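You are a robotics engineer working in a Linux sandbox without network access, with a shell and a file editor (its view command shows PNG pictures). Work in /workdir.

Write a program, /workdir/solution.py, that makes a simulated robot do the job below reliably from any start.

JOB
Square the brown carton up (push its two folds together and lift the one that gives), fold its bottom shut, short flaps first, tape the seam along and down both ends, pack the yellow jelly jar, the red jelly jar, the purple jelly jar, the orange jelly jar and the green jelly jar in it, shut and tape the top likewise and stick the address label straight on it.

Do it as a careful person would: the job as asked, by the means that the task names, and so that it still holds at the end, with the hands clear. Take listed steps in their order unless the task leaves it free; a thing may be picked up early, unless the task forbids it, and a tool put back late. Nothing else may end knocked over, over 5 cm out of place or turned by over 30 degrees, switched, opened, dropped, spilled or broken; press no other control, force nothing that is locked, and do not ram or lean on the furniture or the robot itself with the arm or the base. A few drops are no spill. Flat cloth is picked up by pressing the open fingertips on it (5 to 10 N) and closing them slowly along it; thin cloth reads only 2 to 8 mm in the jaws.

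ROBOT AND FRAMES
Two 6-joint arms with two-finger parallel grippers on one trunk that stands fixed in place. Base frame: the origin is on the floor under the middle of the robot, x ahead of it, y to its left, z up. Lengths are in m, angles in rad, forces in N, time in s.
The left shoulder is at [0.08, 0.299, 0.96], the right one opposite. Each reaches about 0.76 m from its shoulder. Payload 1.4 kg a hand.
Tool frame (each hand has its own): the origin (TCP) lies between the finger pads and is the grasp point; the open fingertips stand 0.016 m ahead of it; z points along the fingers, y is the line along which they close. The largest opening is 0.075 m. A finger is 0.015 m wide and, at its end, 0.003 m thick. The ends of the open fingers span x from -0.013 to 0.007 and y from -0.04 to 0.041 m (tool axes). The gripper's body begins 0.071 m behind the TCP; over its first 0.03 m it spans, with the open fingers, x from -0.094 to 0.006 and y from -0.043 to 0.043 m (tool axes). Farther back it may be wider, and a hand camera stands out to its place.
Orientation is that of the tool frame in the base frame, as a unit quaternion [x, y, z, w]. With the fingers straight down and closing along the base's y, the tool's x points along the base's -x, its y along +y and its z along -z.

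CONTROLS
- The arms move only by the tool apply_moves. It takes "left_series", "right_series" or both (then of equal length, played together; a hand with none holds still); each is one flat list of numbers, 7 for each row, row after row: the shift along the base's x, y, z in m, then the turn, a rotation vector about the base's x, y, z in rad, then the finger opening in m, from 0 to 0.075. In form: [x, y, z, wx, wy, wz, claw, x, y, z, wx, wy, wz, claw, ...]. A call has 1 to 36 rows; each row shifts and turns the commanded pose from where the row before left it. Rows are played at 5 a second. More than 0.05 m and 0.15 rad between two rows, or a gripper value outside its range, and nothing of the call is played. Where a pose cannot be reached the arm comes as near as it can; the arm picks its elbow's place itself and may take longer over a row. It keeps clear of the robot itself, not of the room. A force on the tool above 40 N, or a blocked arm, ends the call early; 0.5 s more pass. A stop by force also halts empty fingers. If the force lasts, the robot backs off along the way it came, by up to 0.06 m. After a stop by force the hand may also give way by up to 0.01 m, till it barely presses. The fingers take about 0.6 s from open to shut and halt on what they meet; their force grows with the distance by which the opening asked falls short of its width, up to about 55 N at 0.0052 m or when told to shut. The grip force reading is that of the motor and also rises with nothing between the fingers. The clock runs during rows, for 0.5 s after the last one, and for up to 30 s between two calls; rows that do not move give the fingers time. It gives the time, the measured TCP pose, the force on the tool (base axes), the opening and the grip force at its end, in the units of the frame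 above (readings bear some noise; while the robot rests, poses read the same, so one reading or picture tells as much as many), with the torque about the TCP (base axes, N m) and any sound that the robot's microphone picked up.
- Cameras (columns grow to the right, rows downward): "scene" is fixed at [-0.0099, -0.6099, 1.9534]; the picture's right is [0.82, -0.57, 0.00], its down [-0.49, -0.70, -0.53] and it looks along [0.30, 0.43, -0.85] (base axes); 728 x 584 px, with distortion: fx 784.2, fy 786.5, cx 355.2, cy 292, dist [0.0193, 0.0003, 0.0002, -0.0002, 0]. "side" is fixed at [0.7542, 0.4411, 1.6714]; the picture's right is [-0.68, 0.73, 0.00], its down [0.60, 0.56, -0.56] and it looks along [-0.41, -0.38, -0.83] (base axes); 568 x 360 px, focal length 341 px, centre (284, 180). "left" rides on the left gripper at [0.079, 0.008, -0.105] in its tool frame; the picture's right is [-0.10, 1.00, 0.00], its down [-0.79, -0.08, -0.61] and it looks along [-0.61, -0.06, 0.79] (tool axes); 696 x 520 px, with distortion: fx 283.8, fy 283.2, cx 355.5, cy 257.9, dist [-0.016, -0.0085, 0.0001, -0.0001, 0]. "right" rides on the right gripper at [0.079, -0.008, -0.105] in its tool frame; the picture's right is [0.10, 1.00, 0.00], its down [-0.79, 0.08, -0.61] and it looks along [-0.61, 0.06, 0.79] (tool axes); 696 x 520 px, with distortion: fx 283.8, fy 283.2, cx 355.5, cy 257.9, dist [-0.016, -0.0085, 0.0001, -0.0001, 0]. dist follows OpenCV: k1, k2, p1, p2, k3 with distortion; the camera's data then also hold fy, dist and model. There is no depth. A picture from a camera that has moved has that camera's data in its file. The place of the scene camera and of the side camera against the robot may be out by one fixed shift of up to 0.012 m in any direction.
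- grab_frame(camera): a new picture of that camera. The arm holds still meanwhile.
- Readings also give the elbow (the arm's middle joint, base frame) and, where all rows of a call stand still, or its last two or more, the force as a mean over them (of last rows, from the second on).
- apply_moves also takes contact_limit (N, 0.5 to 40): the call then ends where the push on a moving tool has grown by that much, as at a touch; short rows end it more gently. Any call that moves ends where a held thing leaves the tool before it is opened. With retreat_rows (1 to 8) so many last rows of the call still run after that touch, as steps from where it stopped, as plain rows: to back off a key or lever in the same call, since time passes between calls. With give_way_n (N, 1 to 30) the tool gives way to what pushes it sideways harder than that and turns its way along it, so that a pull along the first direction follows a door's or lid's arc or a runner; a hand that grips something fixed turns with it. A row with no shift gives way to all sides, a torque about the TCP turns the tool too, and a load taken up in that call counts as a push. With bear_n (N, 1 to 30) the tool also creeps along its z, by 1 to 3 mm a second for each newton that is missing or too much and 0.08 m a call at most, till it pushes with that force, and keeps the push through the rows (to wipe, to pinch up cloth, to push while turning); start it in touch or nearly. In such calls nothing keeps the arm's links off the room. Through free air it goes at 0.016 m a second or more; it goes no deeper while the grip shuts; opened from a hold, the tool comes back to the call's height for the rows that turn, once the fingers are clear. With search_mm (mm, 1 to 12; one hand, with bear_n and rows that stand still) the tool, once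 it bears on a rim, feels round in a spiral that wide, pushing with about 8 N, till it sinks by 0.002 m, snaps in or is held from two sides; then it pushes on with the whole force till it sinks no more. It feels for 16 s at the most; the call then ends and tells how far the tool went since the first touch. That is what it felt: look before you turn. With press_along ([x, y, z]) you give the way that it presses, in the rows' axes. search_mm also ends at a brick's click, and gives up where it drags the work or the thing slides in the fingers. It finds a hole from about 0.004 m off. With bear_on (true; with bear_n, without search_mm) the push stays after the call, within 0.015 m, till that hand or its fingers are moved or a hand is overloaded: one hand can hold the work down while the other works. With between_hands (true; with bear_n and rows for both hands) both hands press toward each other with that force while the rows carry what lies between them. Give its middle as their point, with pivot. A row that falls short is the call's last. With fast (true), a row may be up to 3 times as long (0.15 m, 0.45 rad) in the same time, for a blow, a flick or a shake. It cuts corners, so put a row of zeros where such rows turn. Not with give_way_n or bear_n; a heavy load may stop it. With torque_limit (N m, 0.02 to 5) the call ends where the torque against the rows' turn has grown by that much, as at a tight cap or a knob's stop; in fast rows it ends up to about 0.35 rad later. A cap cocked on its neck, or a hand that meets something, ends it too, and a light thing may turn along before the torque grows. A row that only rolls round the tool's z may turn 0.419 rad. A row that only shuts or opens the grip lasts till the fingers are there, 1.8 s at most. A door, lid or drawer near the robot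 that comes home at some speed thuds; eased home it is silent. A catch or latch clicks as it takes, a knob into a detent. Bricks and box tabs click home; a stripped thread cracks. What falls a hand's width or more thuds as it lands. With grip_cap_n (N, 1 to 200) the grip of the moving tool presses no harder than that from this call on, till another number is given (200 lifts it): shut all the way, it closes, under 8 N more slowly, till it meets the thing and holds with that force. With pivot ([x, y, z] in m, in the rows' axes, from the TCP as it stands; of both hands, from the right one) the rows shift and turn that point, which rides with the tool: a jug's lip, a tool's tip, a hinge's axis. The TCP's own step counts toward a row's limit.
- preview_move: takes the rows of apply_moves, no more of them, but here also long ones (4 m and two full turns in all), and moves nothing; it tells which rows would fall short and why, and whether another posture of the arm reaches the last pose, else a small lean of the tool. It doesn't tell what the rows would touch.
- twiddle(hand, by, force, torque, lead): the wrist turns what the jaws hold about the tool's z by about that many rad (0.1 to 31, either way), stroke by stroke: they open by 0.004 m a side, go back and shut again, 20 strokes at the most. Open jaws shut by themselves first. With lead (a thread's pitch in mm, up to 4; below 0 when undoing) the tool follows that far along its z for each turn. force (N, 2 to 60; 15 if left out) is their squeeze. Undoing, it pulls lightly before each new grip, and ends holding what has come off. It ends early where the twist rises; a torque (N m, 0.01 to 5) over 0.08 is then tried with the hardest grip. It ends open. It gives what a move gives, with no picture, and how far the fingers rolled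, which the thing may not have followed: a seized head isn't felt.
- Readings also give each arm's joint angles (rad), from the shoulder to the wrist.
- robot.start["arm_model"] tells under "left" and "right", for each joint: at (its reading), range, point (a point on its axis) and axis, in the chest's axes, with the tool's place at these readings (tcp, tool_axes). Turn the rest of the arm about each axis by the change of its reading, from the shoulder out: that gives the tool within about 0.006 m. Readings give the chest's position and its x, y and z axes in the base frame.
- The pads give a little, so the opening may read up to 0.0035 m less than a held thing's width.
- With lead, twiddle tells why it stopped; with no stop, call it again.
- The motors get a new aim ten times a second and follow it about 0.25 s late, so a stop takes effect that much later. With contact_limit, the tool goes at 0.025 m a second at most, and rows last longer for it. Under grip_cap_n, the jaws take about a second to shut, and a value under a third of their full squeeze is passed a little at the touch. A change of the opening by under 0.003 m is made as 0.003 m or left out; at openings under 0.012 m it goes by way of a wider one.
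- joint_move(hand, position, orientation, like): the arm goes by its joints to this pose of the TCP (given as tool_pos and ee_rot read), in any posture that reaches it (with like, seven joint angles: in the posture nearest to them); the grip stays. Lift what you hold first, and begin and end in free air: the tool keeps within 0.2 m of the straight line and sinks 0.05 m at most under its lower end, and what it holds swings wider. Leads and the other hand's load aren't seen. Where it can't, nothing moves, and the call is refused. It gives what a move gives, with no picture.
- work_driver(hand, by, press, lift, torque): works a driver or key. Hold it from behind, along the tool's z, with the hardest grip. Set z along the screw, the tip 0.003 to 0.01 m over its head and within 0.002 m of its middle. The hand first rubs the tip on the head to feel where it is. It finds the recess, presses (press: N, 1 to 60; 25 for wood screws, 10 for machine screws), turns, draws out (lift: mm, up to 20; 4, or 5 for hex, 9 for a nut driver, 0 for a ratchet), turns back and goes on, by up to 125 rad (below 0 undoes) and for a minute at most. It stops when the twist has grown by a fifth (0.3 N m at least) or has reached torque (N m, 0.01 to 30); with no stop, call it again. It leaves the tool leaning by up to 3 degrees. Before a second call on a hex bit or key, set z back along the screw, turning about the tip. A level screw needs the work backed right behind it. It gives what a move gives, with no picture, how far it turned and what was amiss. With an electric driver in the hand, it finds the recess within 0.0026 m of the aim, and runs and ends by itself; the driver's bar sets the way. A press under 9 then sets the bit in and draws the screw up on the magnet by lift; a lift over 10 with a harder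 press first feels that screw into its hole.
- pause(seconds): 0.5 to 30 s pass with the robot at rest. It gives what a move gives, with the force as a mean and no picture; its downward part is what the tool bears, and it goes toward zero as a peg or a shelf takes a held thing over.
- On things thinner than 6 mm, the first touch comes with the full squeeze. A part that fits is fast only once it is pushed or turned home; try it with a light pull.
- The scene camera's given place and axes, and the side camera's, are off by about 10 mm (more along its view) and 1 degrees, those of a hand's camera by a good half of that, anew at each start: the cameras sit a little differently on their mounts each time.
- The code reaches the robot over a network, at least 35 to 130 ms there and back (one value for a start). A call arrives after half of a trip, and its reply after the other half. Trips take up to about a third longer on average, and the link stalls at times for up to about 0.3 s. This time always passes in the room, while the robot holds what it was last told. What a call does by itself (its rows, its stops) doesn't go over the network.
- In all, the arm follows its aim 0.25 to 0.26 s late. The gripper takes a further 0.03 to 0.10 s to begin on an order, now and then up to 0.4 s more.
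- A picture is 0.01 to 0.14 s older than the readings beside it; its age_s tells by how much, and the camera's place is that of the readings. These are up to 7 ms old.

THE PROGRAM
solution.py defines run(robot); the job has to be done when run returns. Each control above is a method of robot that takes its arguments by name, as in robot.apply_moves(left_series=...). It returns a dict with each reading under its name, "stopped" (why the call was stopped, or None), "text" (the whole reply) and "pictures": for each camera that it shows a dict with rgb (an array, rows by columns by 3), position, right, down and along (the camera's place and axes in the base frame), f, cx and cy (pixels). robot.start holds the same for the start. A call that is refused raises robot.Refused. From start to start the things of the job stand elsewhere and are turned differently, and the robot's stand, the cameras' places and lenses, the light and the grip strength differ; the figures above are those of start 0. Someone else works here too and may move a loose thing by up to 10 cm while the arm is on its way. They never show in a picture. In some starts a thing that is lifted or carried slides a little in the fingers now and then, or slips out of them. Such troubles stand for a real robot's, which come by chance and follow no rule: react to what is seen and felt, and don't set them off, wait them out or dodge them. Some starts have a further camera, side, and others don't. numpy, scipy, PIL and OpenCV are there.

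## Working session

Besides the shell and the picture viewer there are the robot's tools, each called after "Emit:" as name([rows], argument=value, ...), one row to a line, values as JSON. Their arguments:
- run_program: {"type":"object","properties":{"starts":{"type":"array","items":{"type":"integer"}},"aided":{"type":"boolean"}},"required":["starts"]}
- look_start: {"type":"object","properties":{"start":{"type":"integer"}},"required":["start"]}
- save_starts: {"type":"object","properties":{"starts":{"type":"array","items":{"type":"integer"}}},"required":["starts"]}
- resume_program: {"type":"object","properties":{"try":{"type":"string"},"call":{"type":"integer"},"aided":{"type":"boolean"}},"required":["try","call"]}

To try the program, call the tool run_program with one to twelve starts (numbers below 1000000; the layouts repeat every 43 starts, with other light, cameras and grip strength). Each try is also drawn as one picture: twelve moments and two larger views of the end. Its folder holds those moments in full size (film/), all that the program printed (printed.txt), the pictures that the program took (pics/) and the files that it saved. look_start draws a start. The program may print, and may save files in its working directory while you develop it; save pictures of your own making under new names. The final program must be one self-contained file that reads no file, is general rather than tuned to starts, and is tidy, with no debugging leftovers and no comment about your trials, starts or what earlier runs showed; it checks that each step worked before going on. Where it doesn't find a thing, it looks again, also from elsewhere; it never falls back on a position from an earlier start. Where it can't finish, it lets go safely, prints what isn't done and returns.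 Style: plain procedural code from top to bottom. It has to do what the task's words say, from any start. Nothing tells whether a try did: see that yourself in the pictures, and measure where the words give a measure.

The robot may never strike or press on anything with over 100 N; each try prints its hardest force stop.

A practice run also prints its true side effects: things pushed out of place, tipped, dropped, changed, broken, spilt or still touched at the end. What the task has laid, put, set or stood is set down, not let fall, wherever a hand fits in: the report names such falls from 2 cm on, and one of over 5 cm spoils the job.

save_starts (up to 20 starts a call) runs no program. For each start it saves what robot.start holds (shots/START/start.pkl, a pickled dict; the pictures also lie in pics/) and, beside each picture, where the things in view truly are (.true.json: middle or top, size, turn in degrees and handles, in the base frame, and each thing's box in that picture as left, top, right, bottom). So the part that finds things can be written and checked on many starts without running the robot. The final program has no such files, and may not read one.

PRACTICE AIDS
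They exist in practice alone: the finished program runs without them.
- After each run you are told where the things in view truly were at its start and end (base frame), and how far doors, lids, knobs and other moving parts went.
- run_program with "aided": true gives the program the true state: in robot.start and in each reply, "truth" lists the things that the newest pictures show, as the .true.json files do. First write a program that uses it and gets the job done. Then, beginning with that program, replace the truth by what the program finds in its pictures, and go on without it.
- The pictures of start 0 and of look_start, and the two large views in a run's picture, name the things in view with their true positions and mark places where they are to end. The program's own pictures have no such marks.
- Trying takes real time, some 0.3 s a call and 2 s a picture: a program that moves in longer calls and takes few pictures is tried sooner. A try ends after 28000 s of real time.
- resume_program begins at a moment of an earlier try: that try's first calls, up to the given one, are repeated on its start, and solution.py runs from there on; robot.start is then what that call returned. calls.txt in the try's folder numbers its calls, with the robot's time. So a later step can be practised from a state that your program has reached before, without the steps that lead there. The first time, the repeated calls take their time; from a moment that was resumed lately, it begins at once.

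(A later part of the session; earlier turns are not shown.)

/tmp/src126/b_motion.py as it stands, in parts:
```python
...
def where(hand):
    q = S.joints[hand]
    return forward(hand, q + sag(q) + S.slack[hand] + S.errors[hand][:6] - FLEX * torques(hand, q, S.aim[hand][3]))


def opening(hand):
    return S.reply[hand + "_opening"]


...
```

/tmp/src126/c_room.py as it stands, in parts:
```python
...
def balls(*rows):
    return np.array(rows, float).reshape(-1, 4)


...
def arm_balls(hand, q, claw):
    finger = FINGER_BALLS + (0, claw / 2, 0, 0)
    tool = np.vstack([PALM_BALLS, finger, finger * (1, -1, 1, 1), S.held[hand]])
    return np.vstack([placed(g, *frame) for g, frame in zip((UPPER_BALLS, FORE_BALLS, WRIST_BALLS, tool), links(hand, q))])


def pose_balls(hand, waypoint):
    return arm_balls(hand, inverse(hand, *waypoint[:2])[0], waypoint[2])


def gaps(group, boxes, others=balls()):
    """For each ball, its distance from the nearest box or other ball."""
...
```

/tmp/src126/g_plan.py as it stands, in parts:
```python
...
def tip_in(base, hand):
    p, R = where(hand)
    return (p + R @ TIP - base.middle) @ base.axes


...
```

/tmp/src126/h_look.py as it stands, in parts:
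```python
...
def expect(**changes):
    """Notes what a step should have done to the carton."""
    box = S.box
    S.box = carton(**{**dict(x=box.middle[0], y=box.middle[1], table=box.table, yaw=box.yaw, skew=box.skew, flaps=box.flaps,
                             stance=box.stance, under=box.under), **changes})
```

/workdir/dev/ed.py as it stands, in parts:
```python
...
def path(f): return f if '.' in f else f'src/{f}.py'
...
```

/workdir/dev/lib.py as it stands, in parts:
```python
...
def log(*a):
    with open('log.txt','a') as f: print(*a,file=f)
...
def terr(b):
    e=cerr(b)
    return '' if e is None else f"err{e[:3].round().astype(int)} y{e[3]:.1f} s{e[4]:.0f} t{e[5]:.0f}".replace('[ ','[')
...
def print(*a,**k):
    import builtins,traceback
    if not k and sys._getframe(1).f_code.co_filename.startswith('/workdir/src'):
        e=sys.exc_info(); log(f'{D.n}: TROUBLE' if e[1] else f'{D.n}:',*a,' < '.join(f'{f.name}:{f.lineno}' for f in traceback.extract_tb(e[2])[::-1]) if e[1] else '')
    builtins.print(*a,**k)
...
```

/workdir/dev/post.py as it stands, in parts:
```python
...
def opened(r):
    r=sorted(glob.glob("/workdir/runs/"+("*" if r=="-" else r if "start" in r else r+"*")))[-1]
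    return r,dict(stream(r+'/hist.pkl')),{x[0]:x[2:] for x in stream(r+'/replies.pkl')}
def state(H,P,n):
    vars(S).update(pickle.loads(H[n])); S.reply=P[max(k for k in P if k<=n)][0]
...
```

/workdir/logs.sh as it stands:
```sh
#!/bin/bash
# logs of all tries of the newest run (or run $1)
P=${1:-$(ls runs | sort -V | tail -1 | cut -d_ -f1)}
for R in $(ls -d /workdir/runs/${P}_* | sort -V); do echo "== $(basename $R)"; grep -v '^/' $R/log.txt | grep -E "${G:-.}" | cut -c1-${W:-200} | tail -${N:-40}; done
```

View /workdir/v/m.png

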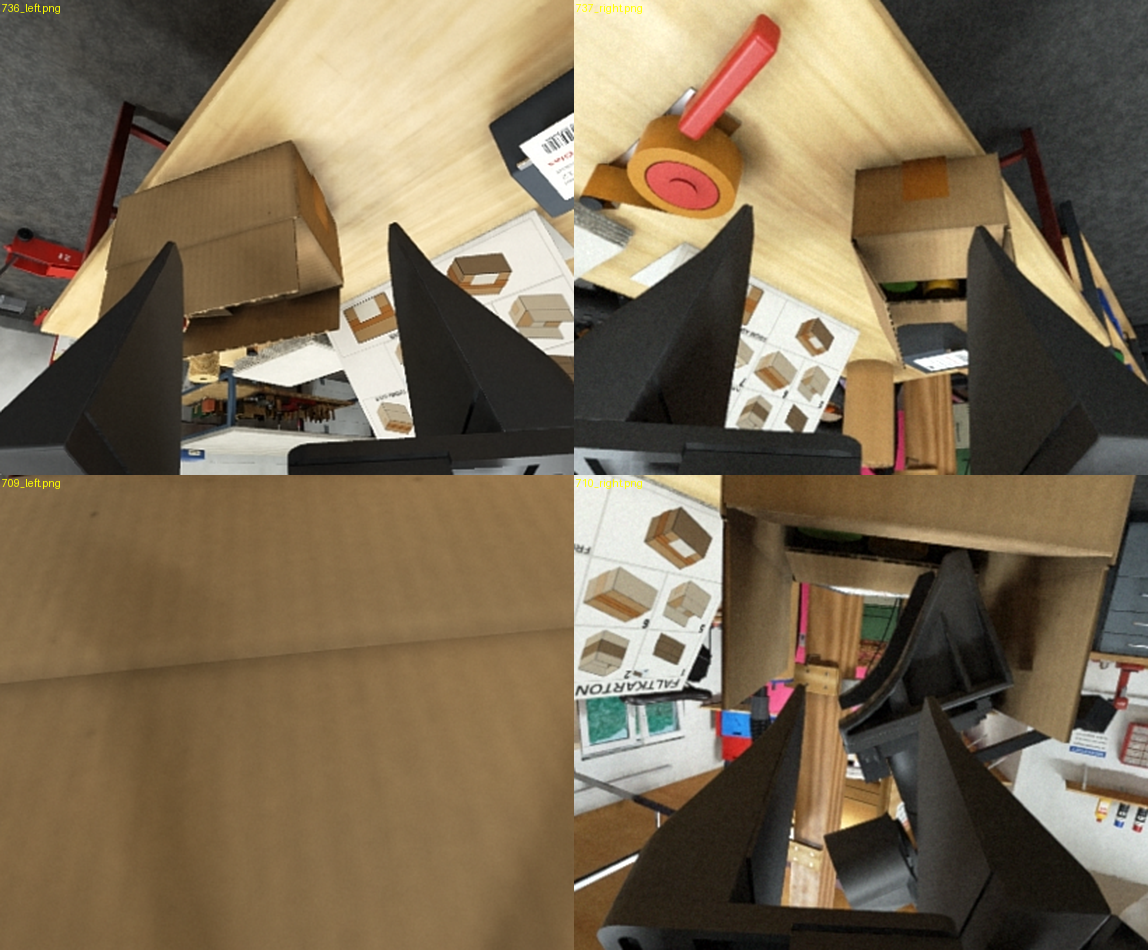

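```bash
cd /workdir; cat > dev/ang.py <<'E'
"ang.py RUN from to : all hinge angles per call"
import sys; sys.path.insert(0,'/workdir/dev')
from post import *
r,H,P=opened(sys.argv[1]); last=''
for n in range(int(sys.argv[2]),int(sys.argv[3])+1):
    if n not in P: continue
    s=' '.join(f"{''.join(w[0] for w in t['name'].split()[2:4])}{t['now']:.1f}" for t in P[n][0].get('truth',[]) if 'now' in t and 'carton' in t['name'])
    if s!=last: print(n,P[n][1],s)
    last=s
E
python3 dev/ang.py 126_start49 712 735; echo; python3 dev/ang.py 126_start56 619 690; echo;  python3 dev/ang.py 126_start47 612 626; echo; python3 dev/ang.py 126_start50 650 672
```

```text
712 travel bt-1.5 bw91.4 rt100.3 lt99.6 bb90.0 ft0.4 rw88.6 fb90.0
713 pinch_flap bt-1.5 bw91.4 rt100.3 lt99.6 ft0.4 bb90.0 rw88.5 fb90.0
714 close bt-1.5 bw91.5 rt100.2 lt99.6 ft0.5 bb90.0 rw88.5 fb90.0
715 turn_far_fla bt-1.5 bw91.5 rt100.1 lt99.5 ft17.7 bb90.0 rw88.5 fb90.0
716 turn_far_fla bt-1.5 bw91.5 rt100.2 lt99.6 ft36.2 bb90.0 rw88.5 fb90.0
717 turn_far_fla bt-1.5 rt100.2 bw91.5 ft54.5 lt99.6 rw88.5 bb90.0 fb90.0
718 ease bt-1.5 rt93.3 bw91.5 ft54.6 lt92.8 rw88.5 bb90.0 lw88.5
719 bend_long_fl rt86.4 bt-1.5 rw88.5 ft54.7 lt88.3 fb90.0 bw91.5 bb90.0
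720 travel rt86.4 bt-1.5 rw88.5 ft54.8 bw91.5 lt88.3 fb90.0 bb90.0
721 fold bt-0.5 rt86.4 rw88.5 ft54.8 bw91.5 lt88.3 fb90.0 bb90.0
722 fold bt5.8 rt86.4 rw88.5 ft55.3 bw91.5 lt88.3 fb90.0 bb90.0
723 fold bt5.7 rt86.4 bw91.5 rw88.5 ft55.5 lt88.3 bb90.0 fb90.0
724 ease bt5.7 rt86.5 bw91.5 rw88.5 ft55.5 lt88.3 bb90.0 fb90.0
725 back_off bt5.8 rt86.5 bw91.5 rw88.5 ft55.6 lt88.3 bb90.0 fb90.0
726 back_off rt86.5 bt0.6 rw88.5 ft55.8 lt88.3 fb90.0 bw91.5 bb90.0
727 ease rt86.4 bt0.6 rw88.5 ft55.0 lt88.3 fb90.0 bw91.5 bb90.0
728 back_off rt85.0 bt0.6 ft44.2 rw88.5 lt87.8 bw91.5 fb90.0 bb90.0
729 back_off bt0.6 rt81.2 ft27.0 lt86.5 bw91.5 rw88.5 lw88.5 bb90.0
730 travel rt81.2 ft27.0 bt0.6 rw88.5 lt86.5 bw91.5 fb90.0 bb90.0
731 travel bt0.6 rt81.2 rw88.5 lt86.5 bw91.5 lw88.5 ft27.0

619 travel bt-1.5 bw92.0 lt98.7 rt99.4 bb90.0 ft1.1 fb90.0 lw88.0
620 pinch_flap bt-1.5 bw92.0 lt98.7 rt99.4 ft1.1 bb90.0 rw88.0 fb90.0
622 close bt-1.5 bw92.0 lt98.7 rt99.3 ft5.3 bb90.0 rw88.0 fb90.0
623 turn_far_fla bt-1.5 bw92.0 lt98.6 rt99.3 ft21.5 bb90.0 rw88.0 fb90.0
624 turn_far_fla bt-1.5 bw92.0 rt99.3 lt98.7 ft38.9 rw88.0 bb90.0 fb90.0
625 turn_far_fla bt-1.5 rt99.3 bw92.0 ft57.0 lt98.6 rw88.0 bb90.0 fb90.0
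626 ease bt-1.5 rt94.9 bw92.0 ft57.0 lt94.1 rw88.0 bb90.0 lw88.0
627 bend_long_fl rt86.3 bt-1.5 rw88.0 ft57.1 lt88.7 bw92.0 fb90.0 bb90.0
628 travel rt86.3 bt-1.5 rw88.0 ft57.1 bw92.0 lt88.7 fb90.0 bb90.0
629 fold bt-1.2 rt86.3 rw88.0 ft57.1 bw92.0 lt88.7 fb90.0 bb90.0
630 fold bt4.9 rt86.3 rw88.0 ft57.3 bw92.0 lt88.8 fb90.0 bb90.0
631 fold bt6.6 rt86.3 bw92.0 rw88.0 ft57.4 lt88.8 bb90.0 lw88.0
632 ease bt6.6 rt86.3 bw92.0 rw88.0 ft57.5 lt88.8 bb90.0 lw88.0
633 back_off bt7.7 rt86.3 bw92.1 rw88.0 ft57.6 lt88.8 bb90.0 fb90.0
634 back_off rt86.3 bt0.5 rw87.9 ft57.7 lt88.8 bw92.1 fb90.0 bb90.0
635 ease rt86.2 bt0.5 rw87.9 ft56.6 lt88.7 fb90.0 bw92.1 bb90.0
636 back_off rt85.0 bt0.5 rw87.9 ft47.6 lt88.5 bw92.1 fb90.0 bb90.0
637 back_off bt0.5 rt80.5 ft28.2 lt87.7 bw92.1 rw87.9 lw87.9 bb90.0
638 travel rt80.5 ft28.2 bt0.5 rw87.9 lt87.7 bw92.1 fb90.0 bb90.0
639 travel bt0.5 rt80.5 rw87.9 lt87.7 bw92.1 lw87.9 ft28.2 lb89.7
647 travel bt0.5 rt80.5 lt87.7 ft28.2 bw92.1 lw87.9 bb90.0 rw87.9
648 press_short_ bt-1.6 bw92.1 lt93.2 rt94.1 ft28.2 bb90.0 lw87.9 rw87.9
649 travel bt-1.6 bw92.1 lt93.2 rt94.1 ft28.2 bb90.0 rw87.9 lw87.9
650 pinch_flap bt-1.6 bw92.1 rt94.1 lt93.2 ft28.2 bb90.0 rw87.9 lw87.9
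652 close bt-1.6 bw92.1 rt94.1 lt93.2 ft27.1 bb90.0 rw87.9 lw87.9
653 turn_far_fla bt-1.6 rt94.1 bw92.1 lt93.3 ft41.8 rw87.9 bb90.0 lw87.9
654 turn_far_fla bt-1.6 rt94.1 bw92.1 lt93.3 ft56.8 rw87.9 bb90.0 lw87.9
655 ease bt-1.5 rt93.9 bw92.1 lt93.0 ft56.9 rw87.9 bb90.0 lw87.9
656 bend_long_fl rt86.2 bt-1.5 rw87.9 ft56.9 lt88.7 bw92.1 fb90.0 bb90.0
657 travel rt86.2 bt-1.5 rw87.9 ft56.9 bw92.1 lt88.7 fb90.0 bb90.0
658 fold bt1.6 rt86.2 rw87.9 ft56.9 bw92.1 lt88.7 fb90.0 bb90.0
659 fold bt19.5 rt86.6 rw88.0 ft57.9 bw92.0 lt88.7 fb90.0 bb90.0
660 fold bt39.1 rt88.0 rw88.1 bw91.9 ft57.9 lt88.7 bb90.0 lw88.1
661 turn_far_fla bt39.3 rt88.0 rw88.1 bw91.9 ft46.1 lt88.3 bb90.0 lw88.1
662 fold bt72.6 rt89.1 bw91.9 lt88.3 rw88.1 ft45.3 bb90.0 lw88.1
663 fold bt90.3 rt90.0 bw91.9 lt90.0 ft44.7 rw88.1 bb90.0 lw88.1
666 settle bt90.3 rt90.0 bw91.9 lt90.0 ft44.6 rw88.1 bb90.0 lw88.1
670 ease bt90.3 rt90.0 bw91.9 lt90.0 ft43.8 rw88.1 bb90.0 lw88.1
671 let_go_of_fl bt90.3 rt90.0 bw91.9 lt90.0 rw88.1 ft37.3 bb90.0 lw88.1
672 let_go_of_fl bt90.3 bw91.9 lt90.0 rt90.0 ft32.6 bb90.0 rw88.1 lw88.1
677 travel bt90.3 bw92.0 lt90.0 rt90.0 ft32.6 bb90.0 lw88.0 rw88.0
678 fold bt90.3 bw92.0 rt90.0 lt90.0 ft33.1 bb90.0 rw88.0 lw88.0
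679 fold bt90.3 bw92.0 rt90.0 lt90.0 ft46.2 rw88.0 bb90.0 lw88.0
680 fold bt90.3 rt90.0 bw92.0 lt90.0 ft63.7 rw88.0 bb90.0 lw88.0
681 fold bt90.3 rt90.0 bw92.0 rw88.0 ft78.2 lt90.0 bb90.0 rb89.7
682 fold bt90.3 rt90.0 bw92.0 rw88.0 ft90.3 lt90.0 bb90.0 rb89.7
684 settle bt90.3 rt90.0 bw92.0 rw88.0 ft90.3 lt90.0 rb89.7 bb90.0
685 unfold rt90.0 bt53.3 rw88.0 ft90.3 lt90.0 bw92.0 rb89.7 fb90.0
686 travel rt90.0 rw88.0 bt53.3 lt90.0 ft90.3 rb89.7 lw88.0 bw92.0

612 turn_far_fla bt-1.2 bw92.2 rt98.9 lt98.7 ft18.2 bb90.0 rw87.8 fb90.0
613 turn_far_fla bt-1.2 bw92.2 rt99.0 lt98.8 ft36.8 rw87.8 bb90.0 fb90.0
614 turn_far_fla bt-1.2 rt99.0 bw92.2 ft55.8 lt98.7 rw87.8 bb90.0 fb90.0
615 ease bt-1.2 rt93.9 bw92.2 ft55.9 lt93.8 rw87.8 bb90.0 fb90.0
616 bend_long_fl rt86.0 bt-1.2 rw87.8 ft55.9 lt88.8 bw92.2 fb90.0 bb90.0
617 travel bt-1.2 rt86.0 rw87.8 ft56.0 bw92.2 lt88.8 fb90.0 bb90.0
618 fold bt1.1 rt86.0 rw87.8 ft56.0 bw92.2 lt88.8 fb90.0 bb90.0
619 fold bt21.0 rt86.7 rw88.1 ft56.9 bw91.9 lt88.7 fb90.0 bb90.0
620 fold bt41.7 rt88.1 rw88.1 ft57.1 lt88.6 bw91.9 bb90.0 lw88.1
621 turn_far_fla bt44.1 rt88.2 rw88.1 ft45.2 lt88.2 bw91.9 bb90.0 lw88.1
622 fold bt71.7 rt89.1 ft44.7 lt88.2 bw91.9 rw88.1 bb90.0 lw88.1
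623 fold bt90.3 rt90.0 bw91.9 lt90.0 ft44.0 rw88.1 bb90.0 lw88.1

650 settle rt102.7 bt-1.4 rw87.4 bw92.6 lt81.4 rb89.7 bb90.0 ft0.2
651 settle rt102.8 bt-1.4 rw87.4 bw92.6 lt81.4 rb89.7 bb90.0 ft0.2
652 settle rt103.1 bt-1.4 rw87.4 bw92.6 lt81.2 rb89.7 bb90.0 ft0.2
654 ease rt102.9 bt-1.4 rw87.4 bw92.6 lt81.1 bb90.0 rb89.7 ft0.2
655 straddle_sho bt-1.4 bw92.6 rt102.8 lt81.1 bb90.0 ft0.2 rw87.4 rb89.7
660 travel bt-1.4 bw92.6 rt102.6 lt80.9 bb90.0 ft0.2 rw87.4 fb90.0
661 pinch_flap bt-1.4 bw92.6 rt102.6 lt80.8 bb90.0 ft0.2 rw87.4 fb90.0
662 settle bt-1.4 bw92.6 rt102.5 lt80.8 ft0.2 bb90.0 rw87.4 fb90.0
663 close bt-1.4 bw92.6 rt102.5 lt80.8 ft0.4 bb90.0 rw87.4 fb90.0
664 turn_far_fla bt-1.4 bw90.7 rt102.6 lt81.7 ft16.5 bb90.0 rw89.3 fb90.0
665 turn_far_fla bt-1.4 bw89.4 rt102.6 lt84.7 ft37.1 bb90.0 rw90.6 fb90.0
666 turn_far_fla rt102.6 bt-1.4 bw89.4 ft56.3 lt87.0 rw90.6 bb90.0 fb90.0
667 ease rt96.8 bt-1.4 bw89.4 ft56.4 lt87.0 rw90.6 bb90.0 fb90.0
668 bend_long_fl rt87.9 bt-1.4 rw90.6 ft56.4 lt87.0 bw89.4 fb90.0 bb90.0
669 travel bt-1.4 rt87.9 rw90.5 ft56.5 bw89.5 lt87.1 fb90.0 bb90.0
670 fold bt0.5 rt87.9 rw90.5 ft56.5 bw89.5 lt87.1 fb90.0 bb90.0
671 fold bt23.9 rt87.9 rw90.5 ft57.4 bw89.5 lt87.1 fb90.0 bb90.0
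672 fold bt46.7 rt87.9 rw90.5 ft57.7 lt87.2 bw89.5 bb90.0 fb90.0
```

```bash
cd /workdir; cat > /tmp/a.py <<'E'
import sys; sys.path.insert(0,'/workdir/dev')
from post import *
for s in (49,52,77,56,47,50,62):
    r,H,P=opened(f'126_start{s}')
    L=open(r+'/log.txt').read().split('\n'); n0=[int(l.split(':')[0]) for l in L if 'STEP 9' in l][0]
    ns=sorted(n for n in P if n>n0)
    for i,n in enumerate(ns[:-4]):
        if P[n][1]=='travel' and P[ns[i-1]][1].startswith('bend_long'):
            o=[]
            for m in ns[i+1:i+4]:
                a={''.join(w[0] for w in t['name'].split()[2:4]):t['now'] for t in P[m][0].get('truth',[]) if 'now' in t and 'carton' in t['name']}
                o.append(f"{a.get('bt',np.nan):.1f}")
            state(H,P,ns[i+2]); b=S.box
            g=(pose_balls(RIGHT,(*where(RIGHT),0.003))); gl=pose_balls(LEFT,(*where(LEFT),0.0))
            expect(flaps=[90,90,6,56]); nf=S.box.boxes[7]
            gp=gaps(g,[nf]); k=gp.argmin()
            print(s,n,o,{k:round(v,1) for k,v in a.items() if k in('rt','lt','rw','ft')},'R gap',round(gp[k]*1e3),((g[k,:3]-b.middle)@b.axes*1e3).round(),g[k,3],'LR',round(gaps(g,[],gl).min()*1e3),(tip_in(b,RIGHT)*1e3).round(),(tip_in(b,LEFT)*1e3).round(),terr(b))
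E
python3 /tmp/a.py
```

```text
49 720 ['-0.5', '5.8', '5.7'] {'rt': 86.4, 'rw': 88.5, 'ft': 55.5, 'lt': 88.3} R gap -8 [118. -60.  61.] 0.02 LR 83 [78. 39. 28.] [  2. -76.  53.] err[-1  0  3] y-0.1 s1 t90
49 749 ['1.7', '6.8', '6.8'] {'rt': 86.5, 'rw': 88.5, 'ft': 56.1, 'lt': 88.4} R gap -6 [117. -58.  59.] 0.02 LR 85 [77. 41. 26.] [ -2. -73.  47.] err[0 -2  3] y1.0 s-1 t90
49 778 ['1.7', '7.6', '7.5'] {'rt': 86.4, 'rw': 88.5, 'ft': 55.8, 'lt': 88.4} R gap -6 [116. -57.  60.] 0.02 LR 83 [77. 42. 26.] [  0. -74.  45.] err[-1 -2  3] y0.5 s-1 t90
49 806 ['2.0', '5.2', '5.2'] {'rt': 86.4, 'rw': 88.4, 'ft': 55.9, 'lt': 88.4} R gap -9 [116. -60.  61.] 0.02 LR 82 [78. 39. 27.] [  1. -76.  46.] err[0 -2  3] y0.7 s-0 t90
49 835 ['-0.1', '5.6', '5.5'] {'rt': 86.4, 'rw': 88.4, 'ft': 55.8, 'lt': 88.4} R gap -8 [115. -59.  60.] 0.02 LR 79 [76. 40. 27.] [  3. -74.  53.] err[-1 -3  3] y0.4 s-1 t90
52 631 ['2.3', '6.9', '6.9'] {'rt': 86.3, 'rw': 88.1, 'ft': 56.6, 'lt': 88.6} R gap -5 [120. -57.  56.] 0.02 LR 86 [81. 41. 24.] [  0. -72.  50.] err[1 -2  4] y0.4 s0 t90
52 660 ['2.6', '5.4', '5.4'] {'rt': 86.3, 'rw': 88.1, 'ft': 56.5, 'lt': 88.7} R gap -7 [117. -58.  57.] 0.02 LR 83 [77. 40. 25.] [  1. -75.  42.] err[1 -1  3] y-0.3 s-1 t90
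52 689 ['1.9', '6.1', '6.1'] {'rt': 86.2, 'rw': 88.0, 'ft': 56.5, 'lt': 88.7} R gap -5 [118. -58.  57.] 0.02 LR 87 [79. 41. 24.] [ -2. -72.  49.] err[1 -3  3] y0.7 s-1 t90
52 718 ['2.4', '6.3', '6.3'] {'rt': 86.3, 'rw': 88.0, 'ft': 56.7, 'lt': 88.7} R gap -5 [118. -58.  56.] 0.02 LR 85 [79. 41. 24.] [  0. -74.  42.] err[1 -2  3] y-0.1 s-1 t90
52 761 ['2.9', '4.5', '4.4'] {'rt': 86.2, 'rw': 88.0, 'ft': 56.7, 'lt': 88.7} R gap -7 [116. -58.  57.] 0.02 LR 83 [77. 41. 24.] [  1. -75.  45.] err[1 -2  3] y0.2 s-0 t90
77 654 ['-0.9', '4.3', '4.3'] {'rt': 86.4, 'rw': 88.3, 'ft': 56.2, 'lt': 88.5} R gap -9 [117. -61.  60.] 0.02 LR 82 [78. 37. 26.] [  2. -76.  49.] err[-1  1  2] y0.6 s-0 t90
77 682 ['0.8', '4.5', '4.5'] {'rt': 86.4, 'rw': 88.2, 'ft': 56.5, 'lt': 88.6} R gap -8 [117. -59.  59.] 0.02 LR 83 [77. 39. 26.] [  1. -75.  48.] err[-1 -1  2] y-0.6 s-0 t90
77 710 ['0.7', '5.2', '5.3'] {'rt': 86.4, 'rw': 88.2, 'ft': 56.7, 'lt': 88.6} R gap -7 [117. -58.  58.] 0.02 LR 85 [77. 41. 26.] [ -0. -75.  49.] err[-1  1  2] y-0.8 s-0 t90
77 752 ['0.8', '4.0', '4.0'] {'rt': 86.2, 'rw': 88.1, 'ft': 56.0, 'lt': 88.6} R gap -8 [117. -59.  61.] 0.02 LR 81 [78. 39. 27.] [  3. -75.  47.] err[0 -1  2] y-0.3 s-0 t90
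77 780 ['0.9', '5.3', '5.4'] {'rt': 86.3, 'rw': 88.1, 'ft': 56.7, 'lt': 88.7} R gap -7 [117. -58.  58.] 0.02 LR 82 [77. 40. 26.] [  2. -74.  48.] err[0 1 2] y-0.4 s-0 t90
56 628 ['-1.2', '4.9', '6.6'] {'rt': 86.3, 'rw': 88.0, 'ft': 57.4, 'lt': 88.8} R gap -9 [118. -61.  58.] 0.02 LR 84 [77. 37. 25.] [ -0. -76.  45.] err[2 3 3] y-0.2 s0 t90
56 657 ['1.6', '19.5', '39.1'] {'rt': 88.0, 'rw': 88.1, 'ft': 57.9, 'lt': 88.7} R gap -6 [119. -59.  56.] 0.02 LR 84 [79. 39. 24.] [ -3. -58.  51.] err[1 -1  3] y1.1 s-1 t90
47 617 ['1.1', '21.0', '41.7'] {'rt': 88.1, 'rw': 88.1, 'ft': 57.1, 'lt': 88.6} R gap -5 [119. -60.  56.] 0.02 LR 84 [79. 39. 24.] [ -2. -61.  53.] err[3 0 4] y-0.4 s-2 t90
50 669 ['0.5', '23.9', '46.7'] {'rt': 87.9, 'rw': 90.5, 'ft': 57.7, 'lt': 87.2} R gap -7 [119. -63.  54.] 0.02 LR 83 [79. 36. 23.] [ -1. -58.  55.] err[2 2 4] y0.3 s1 t90
62 674 ['1.6', '22.3', '42.4'] {'rt': 87.1, 'rw': 89.1, 'ft': 56.3, 'lt': 88.0} R gap -5 [119. -59.  58.] 0.02 LR 83 [78. 39. 24.] [ -1. -58.  53.] err[3 2 3] y-0.3 s-1 t90
```

```bash
cd /workdir; G="slid|kept" W=130 N=4 ./logs.sh 126 | cut -c1-150; python3 dev/post.py 126_start54 203 221 | cut -c1-190
```

```text
== 126_start45
== 126_start47
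146: kept [72.5 2.9 -1.6] [0.6 0.4 0.2] err[2 0 2] y0.1 s0 t90 fb-8 lb52 rb99 rw87
163: slid [ -0.5 -29.2 0.7] [72.6 4. 2.4] err[1 3 2] y-0.7 s0 t90 lb97 rb94 rw87
581: kept [71.4 4.1 1.1] [0.4 0. 2.5] err[4 0 4] y0.5 s-5 t90 bt-6 fb90 lt53 rb90 rt93 rw88
600: slid [ 0.7 -28.1 -0.1] [71.9 6.1 3.9] err[2 0 4] y0.2 s-2 t90 bb90 lt97 rt88 rw88
== 126_start49
243: kept [70.8 3.7 0.2] [-0.7 -0.6 3.2] err[-4 -6 1] y1.1 s0 t89 fb-9 lb60 rb98 rw87
259: slid [ -1.2 -29.4 2.4] [71.7 0.1 -1.1] err[-8 1 1] y-1.1 s1 t90 lb95 rb98 rw87
680: kept [70. 4.6 1.7] [0.9 1. 2.7] err[5 0 3] y-0.1 s-4 t90 bt-7 fb90 lt52 rb90 rt96 rw89
699: slid [ 1.3 -29.8 -0.9] [74.1 5.7 4.1] err[0 -1 3] y-0.1 s1 t90 bb90 lt97 rb90 rt92 rw89
== 126_start50
147: kept [71.9 3.9 0.5] [0.5 0.3 2.9] err[-2 -1 2] y0.2 s0 t90 fb-10 lb49 rb96 rw87
166: slid [ 0.8 -29.3 1.7] [69.9 2.9 0.7] err[-2 1 2] y0.5 s-0 t90 lb97 rb95 rw87
628: kept [70.1 4.9 3.1] [-0.6 -1.1 6. ] err[5 1 4] y0.5 s-5 t90 bt-7 fb90 lt54 rb90 rt87 rw87
647: slid [ 5. -28.7 -1.5] [70. 3. 2.2] err[3 0 4] y0.7 s-2 t90 bb90 lt88 rb90 rt90 rw87
== 126_start52
177: kept [70.7 5. 1.4] [0.8 0.5 4.9] err[3 1 2] y1.0 s0 t90 fb-10 lb50 rb95 rw87
195: slid [ 0.3 -29. 1.7] [75.6 5.4 -1.3] err[-7 1 2] y-0.9 s2 t90 lb97 rb98 rw87
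599: kept [70.6 4.5 2. ] [ 1.4 -0.2 1.5] err[5 2 3] y1.3 s-4 t90 bt-6 fb90 lt53 rb90 rt93 rw88
615: slid [ -2.8 -28.9 2.4] [73.6 8.1 3.3] err[1 0 3] y0.4 s0 t90 bb90 lt95 rb90 rt90 rw88
== 126_start53
40: slide [0.02 0.04 0. ] 1.0
58: slide [0. 0. 0.] 1.3
149: kept [71.6 2.6 -1.8] [-1.1 1.2 2.8] err[-4 2 1] y0.2 s0 t90 bb-6 fb-8 lb49 rb99 rw87
168: slid [ 1. -29.8 0.7] [72.1 4.1 0.7] err[-10 5 1] y-0.7 s2 t90 bb-6 lb96 rb95 rw87
== 126_start54
507: kept [71.3 5.1 1.5] [-2.7 -0.3 4.2] err[-2 -7 1] y-0.4 s0 t89 fb-10 lb61 rb100 rw87
526: slid [ -4. -29.3 3.5] [76.3 -7.4 -3.7] err[-15 3 2] y-1.5 s1 t90 lb96 rb103 rw87
614: kept [70.7 4.2 0.5] [0.5 0.5 2. ] err[-3 -1 2] y-0.4 s0 t88 fb-11 lb61 rb100 rw87
633: slid [ -5.1 -28.4 4.2] [72.6 1.5 -1.9] err[-12 4 1] y-2.0 s1 t90 lb95 rb99 rw87
== 126_start56
154: kept [71.2 5. 2.1] [-0.6 -0.1 5.1] err[-2 3 2] y-0.5 s0 t90 bb-3 fb-13 lb49 rb93 rw87
173: slid [ 0.2 -29.7 3.2] [72.3 2.2 -2.5] err[-3 6 2] y-0.4 s1 t90 bb-3 lb95 rb100 rw87
591: kept [70.4 4.5 1.1] [ 0.9 -0.2 1.2] err[4 0 3] y1.1 s-4 t90 bt-9 fb90 lt53 rb90 rt95 rw88
608: slid [ 0.2 -29.5 1.7] [71.5 2. 2.2] err[2 4 3] y-0.1 s0 t90 bb90 lt95 rb90 rt92 rw88
== 126_start62
204: kept [72.8 3.9 -2.2] [ 0.1 -0.2 3. ] err[5 4 2] y0.0 s0 t90 bb-5 fb-9 lb48 rb99 rw87
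223: slid [ -0.1 -30.1 1.3] [81.2 4.7 -2.9] err[-10 2 2] y-0.4 s-1 t90 bb-5 lb95 rb99 rw87
634: kept [70.9 3.6 2.5] [-0.3 0.7 4. ] err[6 2 3] y0.5 s-3 t90 bt-7 fb90 lt52 rb90 rt90 rw89
653: slid [ 1.5 -30.1 -1.1] [75.5 3. 3.9] err[0 3 3] y0.7 s-1 t90 bb90 lt96 rb90 rt87 rw89
== 126_start66
40: slide [ 0. 0. 10.] 0.08
58: slide [0. 0. 0.] 0.43
150: kept [71.1 6.2 2.6] [-1.6 -0.3 5.4] err[1 0 1] y-0.5 s0 t90 fb-10 lb51 rb91 rw87
168: slid [ -0.9 -29.3 3.2] [76.5 5.1 -0.5] err[-5 2 1] y-1.4 s1 t90 lb95 rb96 rw87
== 126_start72
94: slide [ 0. 0. -10.] 0.88
111: slide [0. 0. 0.] 1.24
206: kept [70.3 4.6 3.1] [ 0.3 -0.5 5.9] err[0 1 2] y-0.2 s0 t90 bb-5 fb-9 lb48 rb94 rw87
223: slid [ -1.4 -28.9 3.1] [69.3 7.3 -6. ] err[-8 2 3] y-2.9 s1 t88 bb-5 lb98 rb103 rw87
== 126_start77
149: kept [70.4 5.8 2.9] [-0.2 -0.4 6.8] err[2 -1 1] y-0.5 s0 t90 bb-4 fb-10 lb52 rb92 rw87
166: slid [ -2.9 -28.9 4.3] [76. 1.4 -3.7] err[-10 2 1] y-0.4 s0 t90 bb-4 lb94 rb102 rw87
614: kept [71.1 3.2 1.4] [-0.1 0.7 1.4] err[3 0 2] y-0.3 s-4 t90 bt-8 fb90 lt52 rb90 rt95 rw88
633: slid [ 1.2 -30.1 -0.4] [73.1 6.5 5. ] err[-2 0 2] y-0.2 s-0 t90 bb90 lt96 rt90 rw88
204 fold L[-32 -27 46] e[-1 1 3] r0 F[-1 2 1] o75 R[75 3 3] e[1 1 0] r0 F[-1 -1 5] o0 | err[-3 3 1] y-0.5 s0 t90 bb-4 lb51 rb95 rw87
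205 fold L[-26 -27 36] e[-2 1 1] r0 F[0 3 2] o75 | err[-3 3 1] y-0.5 s0 t90 bb-4 lb62 rb95 rw87
206 fold L[-21 -28 27] e[-2 0 0] r0 F[-1 -1 2] o75 | err[-3 3 1] y-0.5 s0 t90 bb-4 lb72 rb95 rw87
207 fold L[-19 -29 16] e[-2 -1 -1] r1 F[0 1 4] o75 | err[-3 3 1] y-0.5 s0 t90 bb-4 lb83 rb95 rw87
208 fold L[-19 -28 8] e[-4 0 2] r1 F[1 1 6] o75 R[77 1 0] e[2 -1 -3] r1 F[-1 1 4] o0 | err[-3 3 1] y-0.5 s0 t90 bb-4 lb91 rb102 rw87
209 straddle_sho L[-10 -29 6] e[-8 -1 1] r2 F[-1 -1 2] o75 R[77 1 -2] e[3 -1 -5] r1 F[0 0 4] o0 | err[-11 3 1] y-0.5 s0 t90 bb-4 lb92 rb102 rw87
210 settle | err[-11 3 1] y-0.5 s0 t90 bb-4 lb92 rb102 rw87
211 settle L[-5 -28 6] e[-3 0 1] r0 F[-1 0 3] o75 R[78 0 -2] e[3 -1 -6] r1 F[0 -1 3] o0 | err[-15 2 1] y-0.5 s0 t90 bb-4 lb94 rb102 rw87
212 settle | err[-15 2 1] y-0.5 s0 t90 bb-4 lb94 rb102 rw87
213 settle L[-4 -28 6] e[-2 0 1] r0 F[-1 1 2] o75 | err[-15 2 1] y-0.5 s0 t90 bb-4 lb94 rb102 rw87
214 straddle_sho L[-2 -29 -1] e[-2 -1 4] r0 F[-1 -1 4] o75 R[80 -1 -7] e[6 -3 -10] r2 F[-1 0 3] o0 | err[-13 2 1] y-1.5 s0 t90 bb-4 lb94 rb107 rw87
215 ease R[74 2 5] e[0 0 2] r1 F[0 0 0] o0 | err[-13 2 1] y-1.5 s0 t90 bb-4 lb94 rb92 rw87
216 straddle_sho R[149 16 57] e[-1 -4 -3] r1 F[0 1 -1] o40 | err[-13 2 1] y-1.5 s0 t90 bb-4 lb94 rb91 rw87
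221 travel L[-13 -30 -2] e[-2 -1 3] r0 F[1 -1 3] o75 R[122 81 63] e[-1 -1 0] r0 F[1 -5 -1] o40 | err[-2 2 2] y-1.6 s0 t90 bb-4 lb94 rb88 rw87
```

```bash
cd /workdir; for s in 47 50 56 62; do echo "=== $s"; grep -v '^/' runs/126_start$s/log.txt | grep -v '^ ' | awk '/STEP 10/{f=1} f' | cut -c1-260 | head -16; done
```

```text
=== 47
784: STEP 10 sticking the label on 1353 3927
788: see 0.62 (0.423,0.029) t-0 y-119 s91 [90 90 90 90] | err[1 -1 4] y-0.4 s-1 t90 bt90 ft90 lb90 lt90 rt90 rw88
796: see 0.61 (0.483,-0.027) t-0 y-158 s91 [90 90 90 90] | err[2 2 4] y0.6 s-1 t90 bb90 bt90 ft90 rt90 rw88
800: address label 1.0 0.6
800: thing address label [-1 -1 1]
814: see 0.54 (0.481,-0.027) t0 y-157 s91 [90 90 90 90] | err[3 2 4] y1.2 s-1 t90 bb90 bt90 ft90 lt90 rb90 rt90 rw88
826: wiper 1 [([0.466, -0.016, 0.852], -70.0, 0)]
842: see 0.62 (0.481,-0.027) t-0 y-158 s91 [90 90 90 90] | err[1 2 4] y0.5 s-1 t90 bb90 bt90 ft90 rt90 rw88
842: label [{'name': 'address label', 'centre': [0.464, -0.016, 0.845], 'size': [0.076, 0.114, 0.0], 'yaw': -70.0, 'tilt': 0, 'foot_top_z': [0.845, 0.846]}] [-160.0]
842: ALL DONE
end 842 1462
=== 50
830: STEP 10 sticking the label on 1410 4039
834: see 0.55 (0.425,0.029) t-0 y-118 s89 [90 90 90 90] | err[1 -1 4] y1.0 s-0 t90 bb90 bt90 ft90 lt90 rt90 rw90
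842: see 0.62 (0.488,-0.027) t-0 y-157 s89 [90 90 90 90] | err[2 3 4] y0.6 s-0 t90 bt90 fb90 ft90 rt90 rw90
846: address label 0.94 0.56
846: thing address label [-3 1 0]
860: see 0.56 (0.488,-0.026) t-0 y-157 s89 [90 90 90 90] | err[2 2 3] y0.7 s-0 t90 bb90 bt90 ft90 lt90 rb90 rt90 rw90
868: wiper 1 [([0.478, -0.015, 0.852], -70.0, 1)]
#875 [1500] travel L[0.369 0.025 0.924] e[0 0 0] r0 F[0 -2 0] o74 g0 left hand out of reach, :row 3 (row 3: the arm would meet the other arm; short by 0.033 m and 0.087 rad)
875: TROUBLE stick label: a move was stopped (out of reach) play:187 < play:60 < move_both:191 < move:199 < travel:105 < rest:15 < lay_label:72 < stick_label:145 < persist:59
#877 [1501] back_off L[0.369 0.025 0.924] e[0 0 0] r0 F[-1 -2 1] o74 g0 left hand out of reach, :row 1 (row 1: the arm would meet the other arm; short by 0.015 m and 0.0 rad)
888: see 0.64 (0.486,-0.028) t-0 y-158 s88 [90 90 90 90] | err[2 3 4] y0.4 s-1 t90 bt90 fb90 ft90 rt90 rw90
891: see 0.64 (0.486,-0.028) t-0 y-158 s88 [90 90 90 90] | err[2 3 4] y0.3 s-1 t90 bt90 fb90 ft90 rt90 rw90
931: address label 0.21 0.37
931: TROUBLE stick label: the address label is not to be seen seek:40 < approach:59 < take_label:31 < stick_label:144 < persist:59
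941: see 0.63 (0.486,-0.028) t-0 y-158 s88 [90 90 90 90] | err[2 3 4] y0.4 s-1 t90 bt90 fb90 ft90 rt90 rw90
944: see 0.62 (0.486,-0.028) t-0 y-158 s88 [90 90 90 90] | err[3 3 4] y0.3 s-1 t90 bt90 fb90 ft90 rt90 rw90
=== 56
828: STEP 10 sticking the label on 1452 4218
832: see 0.65 (0.428,-0.069) t-0 y-114 s91 [90 90 90 90] | err[0 -1 3] y1.7 s-1 t90 bb90 bt90 fb90 ft90 lt90 rt90 rw88
840: see 0.63 (0.491,-0.125) t-0 y-155 s91 [90 90 90 90] | err[1 -2 3] y2.6 s-1 t90 bb90 bt90 fb90 ft90 lt90 rt90 rw88
848: see 0.59 (0.495,-0.135) t-0 y-161 s91 [90 90 90 90] | err[1 -1 3] y1.6 s-1 t90 bb90 bt90 fb90 ft90 lt90 rt90 rw88
852: address label 0.99 0.59
852: thing address label [0 -3 -1]
#863 [1524] travel L[0.467 -0.103 0.953] e[0 0 0] r0 F[-2 8 -1] o0 g56 left hand out of reach, :row 17 (row 17: the arm would meet the other arm; short by 0.007 m and 0.017 rad)
863: TROUBLE stick label: a move was stopped (out of reach) play:187 < play:60 < move_both:191 < move:199 < travel:105 < take_label:39 < stick_label:144 < persist:59
#866 [1527] back_off L[0.468 -0.103 0.956] e[0 0 0] r0 F[3 -8 0] o15 g0 left hand out of reach, :row 1 (row 1: the arm would meet the other arm; short by 0.012 m and 0.0 rad)
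876: see 0.58 (0.495,-0.136) t-0 y-162 s92 [90 90 90 90] | err[0 0 3] y1.4 s0 t90 bb90 bt90 fb90 ft90 lt90 rt90 rw88
879: see 0.57 (0.495,-0.137) t-0 y-162 s92 [90 90 90 90] | err[0 0 3] y1.1 s0 t90 bb90 bt90 fb90 ft90 lt90 rt90 rw88
883: address label 0.5 0.35
883: thing address label [136 -13 22]
887: address label 0.48 0.35
887: thing address label [124 -11 16]
#897 [1570] take_label L[0.553 0.184 0.843] e[0 0 0] r0 F[1 -2 -1] o0 g44 STOP stopped in row 4 (left hand): the held thing left the tool; the commanded pose i
=== 62
843: STEP 10 sticking the label on 1465 4148
847: see 0.63 (0.431,-0.081) t-0 y-114 s90 [90 90 90 90] | err[0 -1 3] y-0.9 s-1 t90 bb90 bt90 ft90 lt90 rt90 rw89
855: see 0.64 (0.494,-0.142) t-0 y-158 s90 [90 90 90 90] | err[2 2 3] y-0.7 s-1 t90 bt90 fb90 ft90 rt90 rw89
859: address label 1.05 0.72
859: thing address label [-1 -1 0]
#867 [1516] travel L[0.481 -0.089 0.965] e[0 0 0] r0 F[3 -5 0] o0 g52 left hand out of reach, :row 16 (row 16: the arm would meet the other arm; short by 0.015 m and 0.017 rad)
867: TROUBLE stick label: a move was stopped (out of reach) play:187 < play:60 < move_both:191 < move:199 < travel:105 < take_label:39 < stick_label:144 < persist:59
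#870 [1520] back_off L[0.48 -0.091 0.97 ] e[0 0 0] r0 F[0 1 0] o15 g0 left hand out of reach, :row 1 (row 1: the arm would meet the other arm; short by 0.009 m and 0.0 rad)
880: see 0.64 (0.494,-0.142) t-0 y-158 s91 [90 90 90 90] | err[2 2 3] y-0.5 s-0 t90 bt90 fb90 ft90 rt90 rw89
883: see 0.63 (0.494,-0.142) t-0 y-158 s91 [90 90 90 90] | err[2 2 3] y-0.7 s-0 t90 bt90 fb90 ft90 rt90 rw89
887: address label 0.38 0.33
927: address label 0.33 0.37
927: TROUBLE stick label: the address label is not to be seen seek:40 < see_thing:49 < approach:62 < take_label:31 < stick_label:144 < persist:59
937: see 0.63 (0.494,-0.142) t-0 y-158 s90 [90 90 90 90] | err[2 2 3] y-0.4 s-1 t90 bt90 fb90 ft90 rt90 rw89
940: see 0.63 (0.494,-0.142) t-0 y-158 s90 [90 90 90 90] | err[2 2 3] y-0.5 s-1 t90 bt90 fb90 ft90 rt90 rw89
980: address label 0.27 0.42
```

```bash
cd /workdir; cat > /tmp/a.py <<'E'
import sys; sys.path.insert(0,'/workdir/dev')
from post import *
names=['up']*4+['fore']*4+['wr']*4+['rail']*6+['body']*4+['bar']*2+['cam']*2+['f']*20
def gp():
    S.held={h:balls() for h in HANDS}
    g={h:arm_balls(h,S.joints[h],opening(h)) for h in HANDS}
    D=cdist(g[LEFT][:,:3],g[RIGHT][:,:3])-g[LEFT][:,3:]-g[RIGHT][:,3]
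    return D
ev=[];ok=[]
for r in sorted(glob.glob('runs/12[3-6]_*')):
    try: r,H,P=opened(r.split('/')[1])
    except Exception as e: print(r,e); continue
    for n in sorted(P):
        if n not in H: continue
        rep=P[n][0]
        k=[v for k,v in rep.items() if 'out of reach' in k]
        try: state(H,P,n)
        except Exception: continue
        D=gp(); i,j=np.unravel_index(D.argmin(),D.shape)
        rec=(r.split('/')[-1],n,P[n][1],round(D.min()*1e3),names[i],names[j])
        Q={h:S.joints[h].copy() for h in HANDS}; O={h:opening(h) for h in HANDS}
        if k: print(*rec,str(k)[:170]); ev.append((rec,Q,O,str(k)))
        else: ok.append((rec,Q,O))
pickle.dump((ev,ok),open('/tmp/meet.pkl','wb'))
import collections
d=collections.defaultdict(list)
for rec,_,_ in ok: d[rec[2],rec[4],rec[5]].append(rec[3])
for k,v in sorted(d.items(),key=lambda kv:min(kv[1]))[:30]: print(k,len(v),sorted(v)[:6])
E
python3 /tmp/a.py 2>&1 | cut -c1-230
```

```text
125_start21 753 travel 249 f wr ["row 5 (row 5: the arm would meet the robot's body; short by 0.004 m and 0.017 rad)"]
125_start35 583 take_jar 519 f up ['row 15 (row 15: joint 6 at its end (1 is at the shoulder); short by 0.003 m and 0.14 rad)']
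125_start35 584 settle 519 f up ['row 1 (row 1: joint 6 at its end (1 is at the shoulder); short by 0.002 m and 0.14 rad)']
125_start35 585 settle 519 f up ['row 1 (row 1: joint 6 at its end (1 is at the shoulder); short by 0.002 m and 0.122 rad)']
125_start35 669 take_jar 525 f up ['row 13 (row 13: joint 6 at its end (1 is at the shoulder); short by 0.003 m and 0.157 rad)']
125_start35 670 settle 525 f up ['row 1 (row 1: joint 6 at its end (1 is at the shoulder); short by 0.002 m and 0.14 rad)']
125_start5 734 travel 234 f wr ["row 4 (row 4: the arm would meet the robot's body; short by 0.005 m and 0.017 rad)"]
125_start60 316 travel 359 f f ["row 6 (row 6: the arm would meet the robot's body; short by 0.009 m and 0.105 rad)"]
125_start60 322 settle 337 f f ["row 1 (row 1: the arm would meet the robot's body; short by 0.004 m and 0.017 rad)"]
125_start60 328 together 233 f f ['row 14 (row 14: joint 4 at its end (1 is at the shoulder); short by 0.006 m and 0.07 rad)']
125_start60 329 together 276 f f ['row 4 (row 4: joint 4 at its end (1 is at the shoulder); short by 0.005 m and 0.0 rad)']
125_start60 330 travel 277 f rail ['row 14 (row 14: joint 4 at its end (1 is at the shoulder); short by 0.011 m and 0.122 rad)']
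126_start50 875 travel 29 wr up ['row 3 (row 3: the arm would meet the other arm; short by 0.033 m and 0.087 rad)']
126_start50 877 back_off 29 wr up ['row 1 (row 1: the arm would meet the other arm; short by 0.015 m and 0.0 rad)']
126_start56 863 travel -13 wr rail ['row 17 (row 17: the arm would meet the other arm; short by 0.007 m and 0.017 rad)']
126_start56 866 back_off -14 wr rail ['row 1 (row 1: the arm would meet the other arm; short by 0.012 m and 0.0 rad)']
126_start62 867 travel -7 wr rail ['row 16 (row 16: the arm would meet the other arm; short by 0.015 m and 0.017 rad)']
126_start62 870 back_off -9 body f ['row 1 (row 1: the arm would meet the other arm; short by 0.009 m and 0.0 rad)']
126_start66 346 travel 314 f rail ["row 22 (row 22: the arm would meet the robot's body; short by 0.019 m and 0.122 rad)"]
126_start66 351 back_off 340 f f ["row 1 (row 1: the arm would meet the robot's body; short by 0.015 m and 0.0 rad)"]
126_start66 361 travel 310 f f ["row 24 (row 24: the arm would meet the robot's body; short by 0.015 m and 0.087 rad)"]
('travel', 'rail', 'f') 299 [-14, -10, 1, 16, 22, 22]
('open_carton', 'wr', 'cam') 44 [-14, -14, -9, -8, -8, -7]
('ease', 'wr', 'rail') 96 [-14, -13, -7, 35, 35, 40]
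('close', 'f', 'f') 125 [-14, -14, -12, -11, -4, -4]
('back_off', 'wr', 'rail') 15 [-13, -9, 47, 58, 70, 70]
('settle', 'f', 'f') 633 [-12, -11, -11, -11, -5, -5]
('hand_over', 'f', 'f') 171 [-11, -9, -9, -8, -2, -2]
('ease', 'f', 'f') 331 [-10, -9, -7, -4, -3, -3]
('turn_far_fla', 'f', 'f') 194 [-10, -8, -8, -7, -6, -5]
('ease', 'body', 'f') 1 [-9]
('fold', 'rail', 'f') 954 [-7, -7, -7, -7, -7, -7]
('travel', 'wr', 'rail') 39 [-7, 12, 44, 49, 51, 54]
('straddle_sho', 'f', 'f') 177 [-6, 1, 1, 2, 3, 3]
('travel', 'rail', 'rail') 51 [-4, 1, 1, 2, 3, 5]
('travel', 'wr', 'f') 89 [-3, 11, 13, 14, 20, 23]
('settle', 'wr', 'f') 213 [-3, -3, -2, 12, 15, 20]
('ease', 'rail', 'f') 119 [-1, 2, 4, 6, 6, 6]
('settle', 'rail', 'f') 376 [0, 1, 1, 1, 1, 4]
('fold', 'f', 'f') 547 [0, 3, 3, 4, 4, 5]
('pinch_flap', 'f', 'f') 122 [2, 3, 3, 5, 10, 10]
('fold', 'f', 'rail') 33 [2, 5, 6, 6, 6, 6]
('travel', 'cam', 'rail') 71 [3, 12, 17, 19, 22, 25]
('fold', 'rail', 'rail') 107 [5, 5, 6, 7, 8, 14]
('fold', 'cam', 'rail') 584 [6, 7, 8, 8, 9, 9]
('back_off', 'cam', 'rail') 82 [6, 15, 30, 34, 35, 35]
('settle', 'f', 'rail') 395 [9, 15, 16, 16, 17, 17]
('let_go_of_fl', 'rail', 'f') 46 [10, 19, 20, 22, 30, 37]
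('let_go_of_fl', 'wr', 'rail') 114 [11, 16, 23, 24, 24, 27]
('ease', 'cam', 'rail') 104 [11, 25, 29, 31, 32, 33]
('back_off', 'f', 'f') 269 [11, 13, 13, 14, 16, 17]
```

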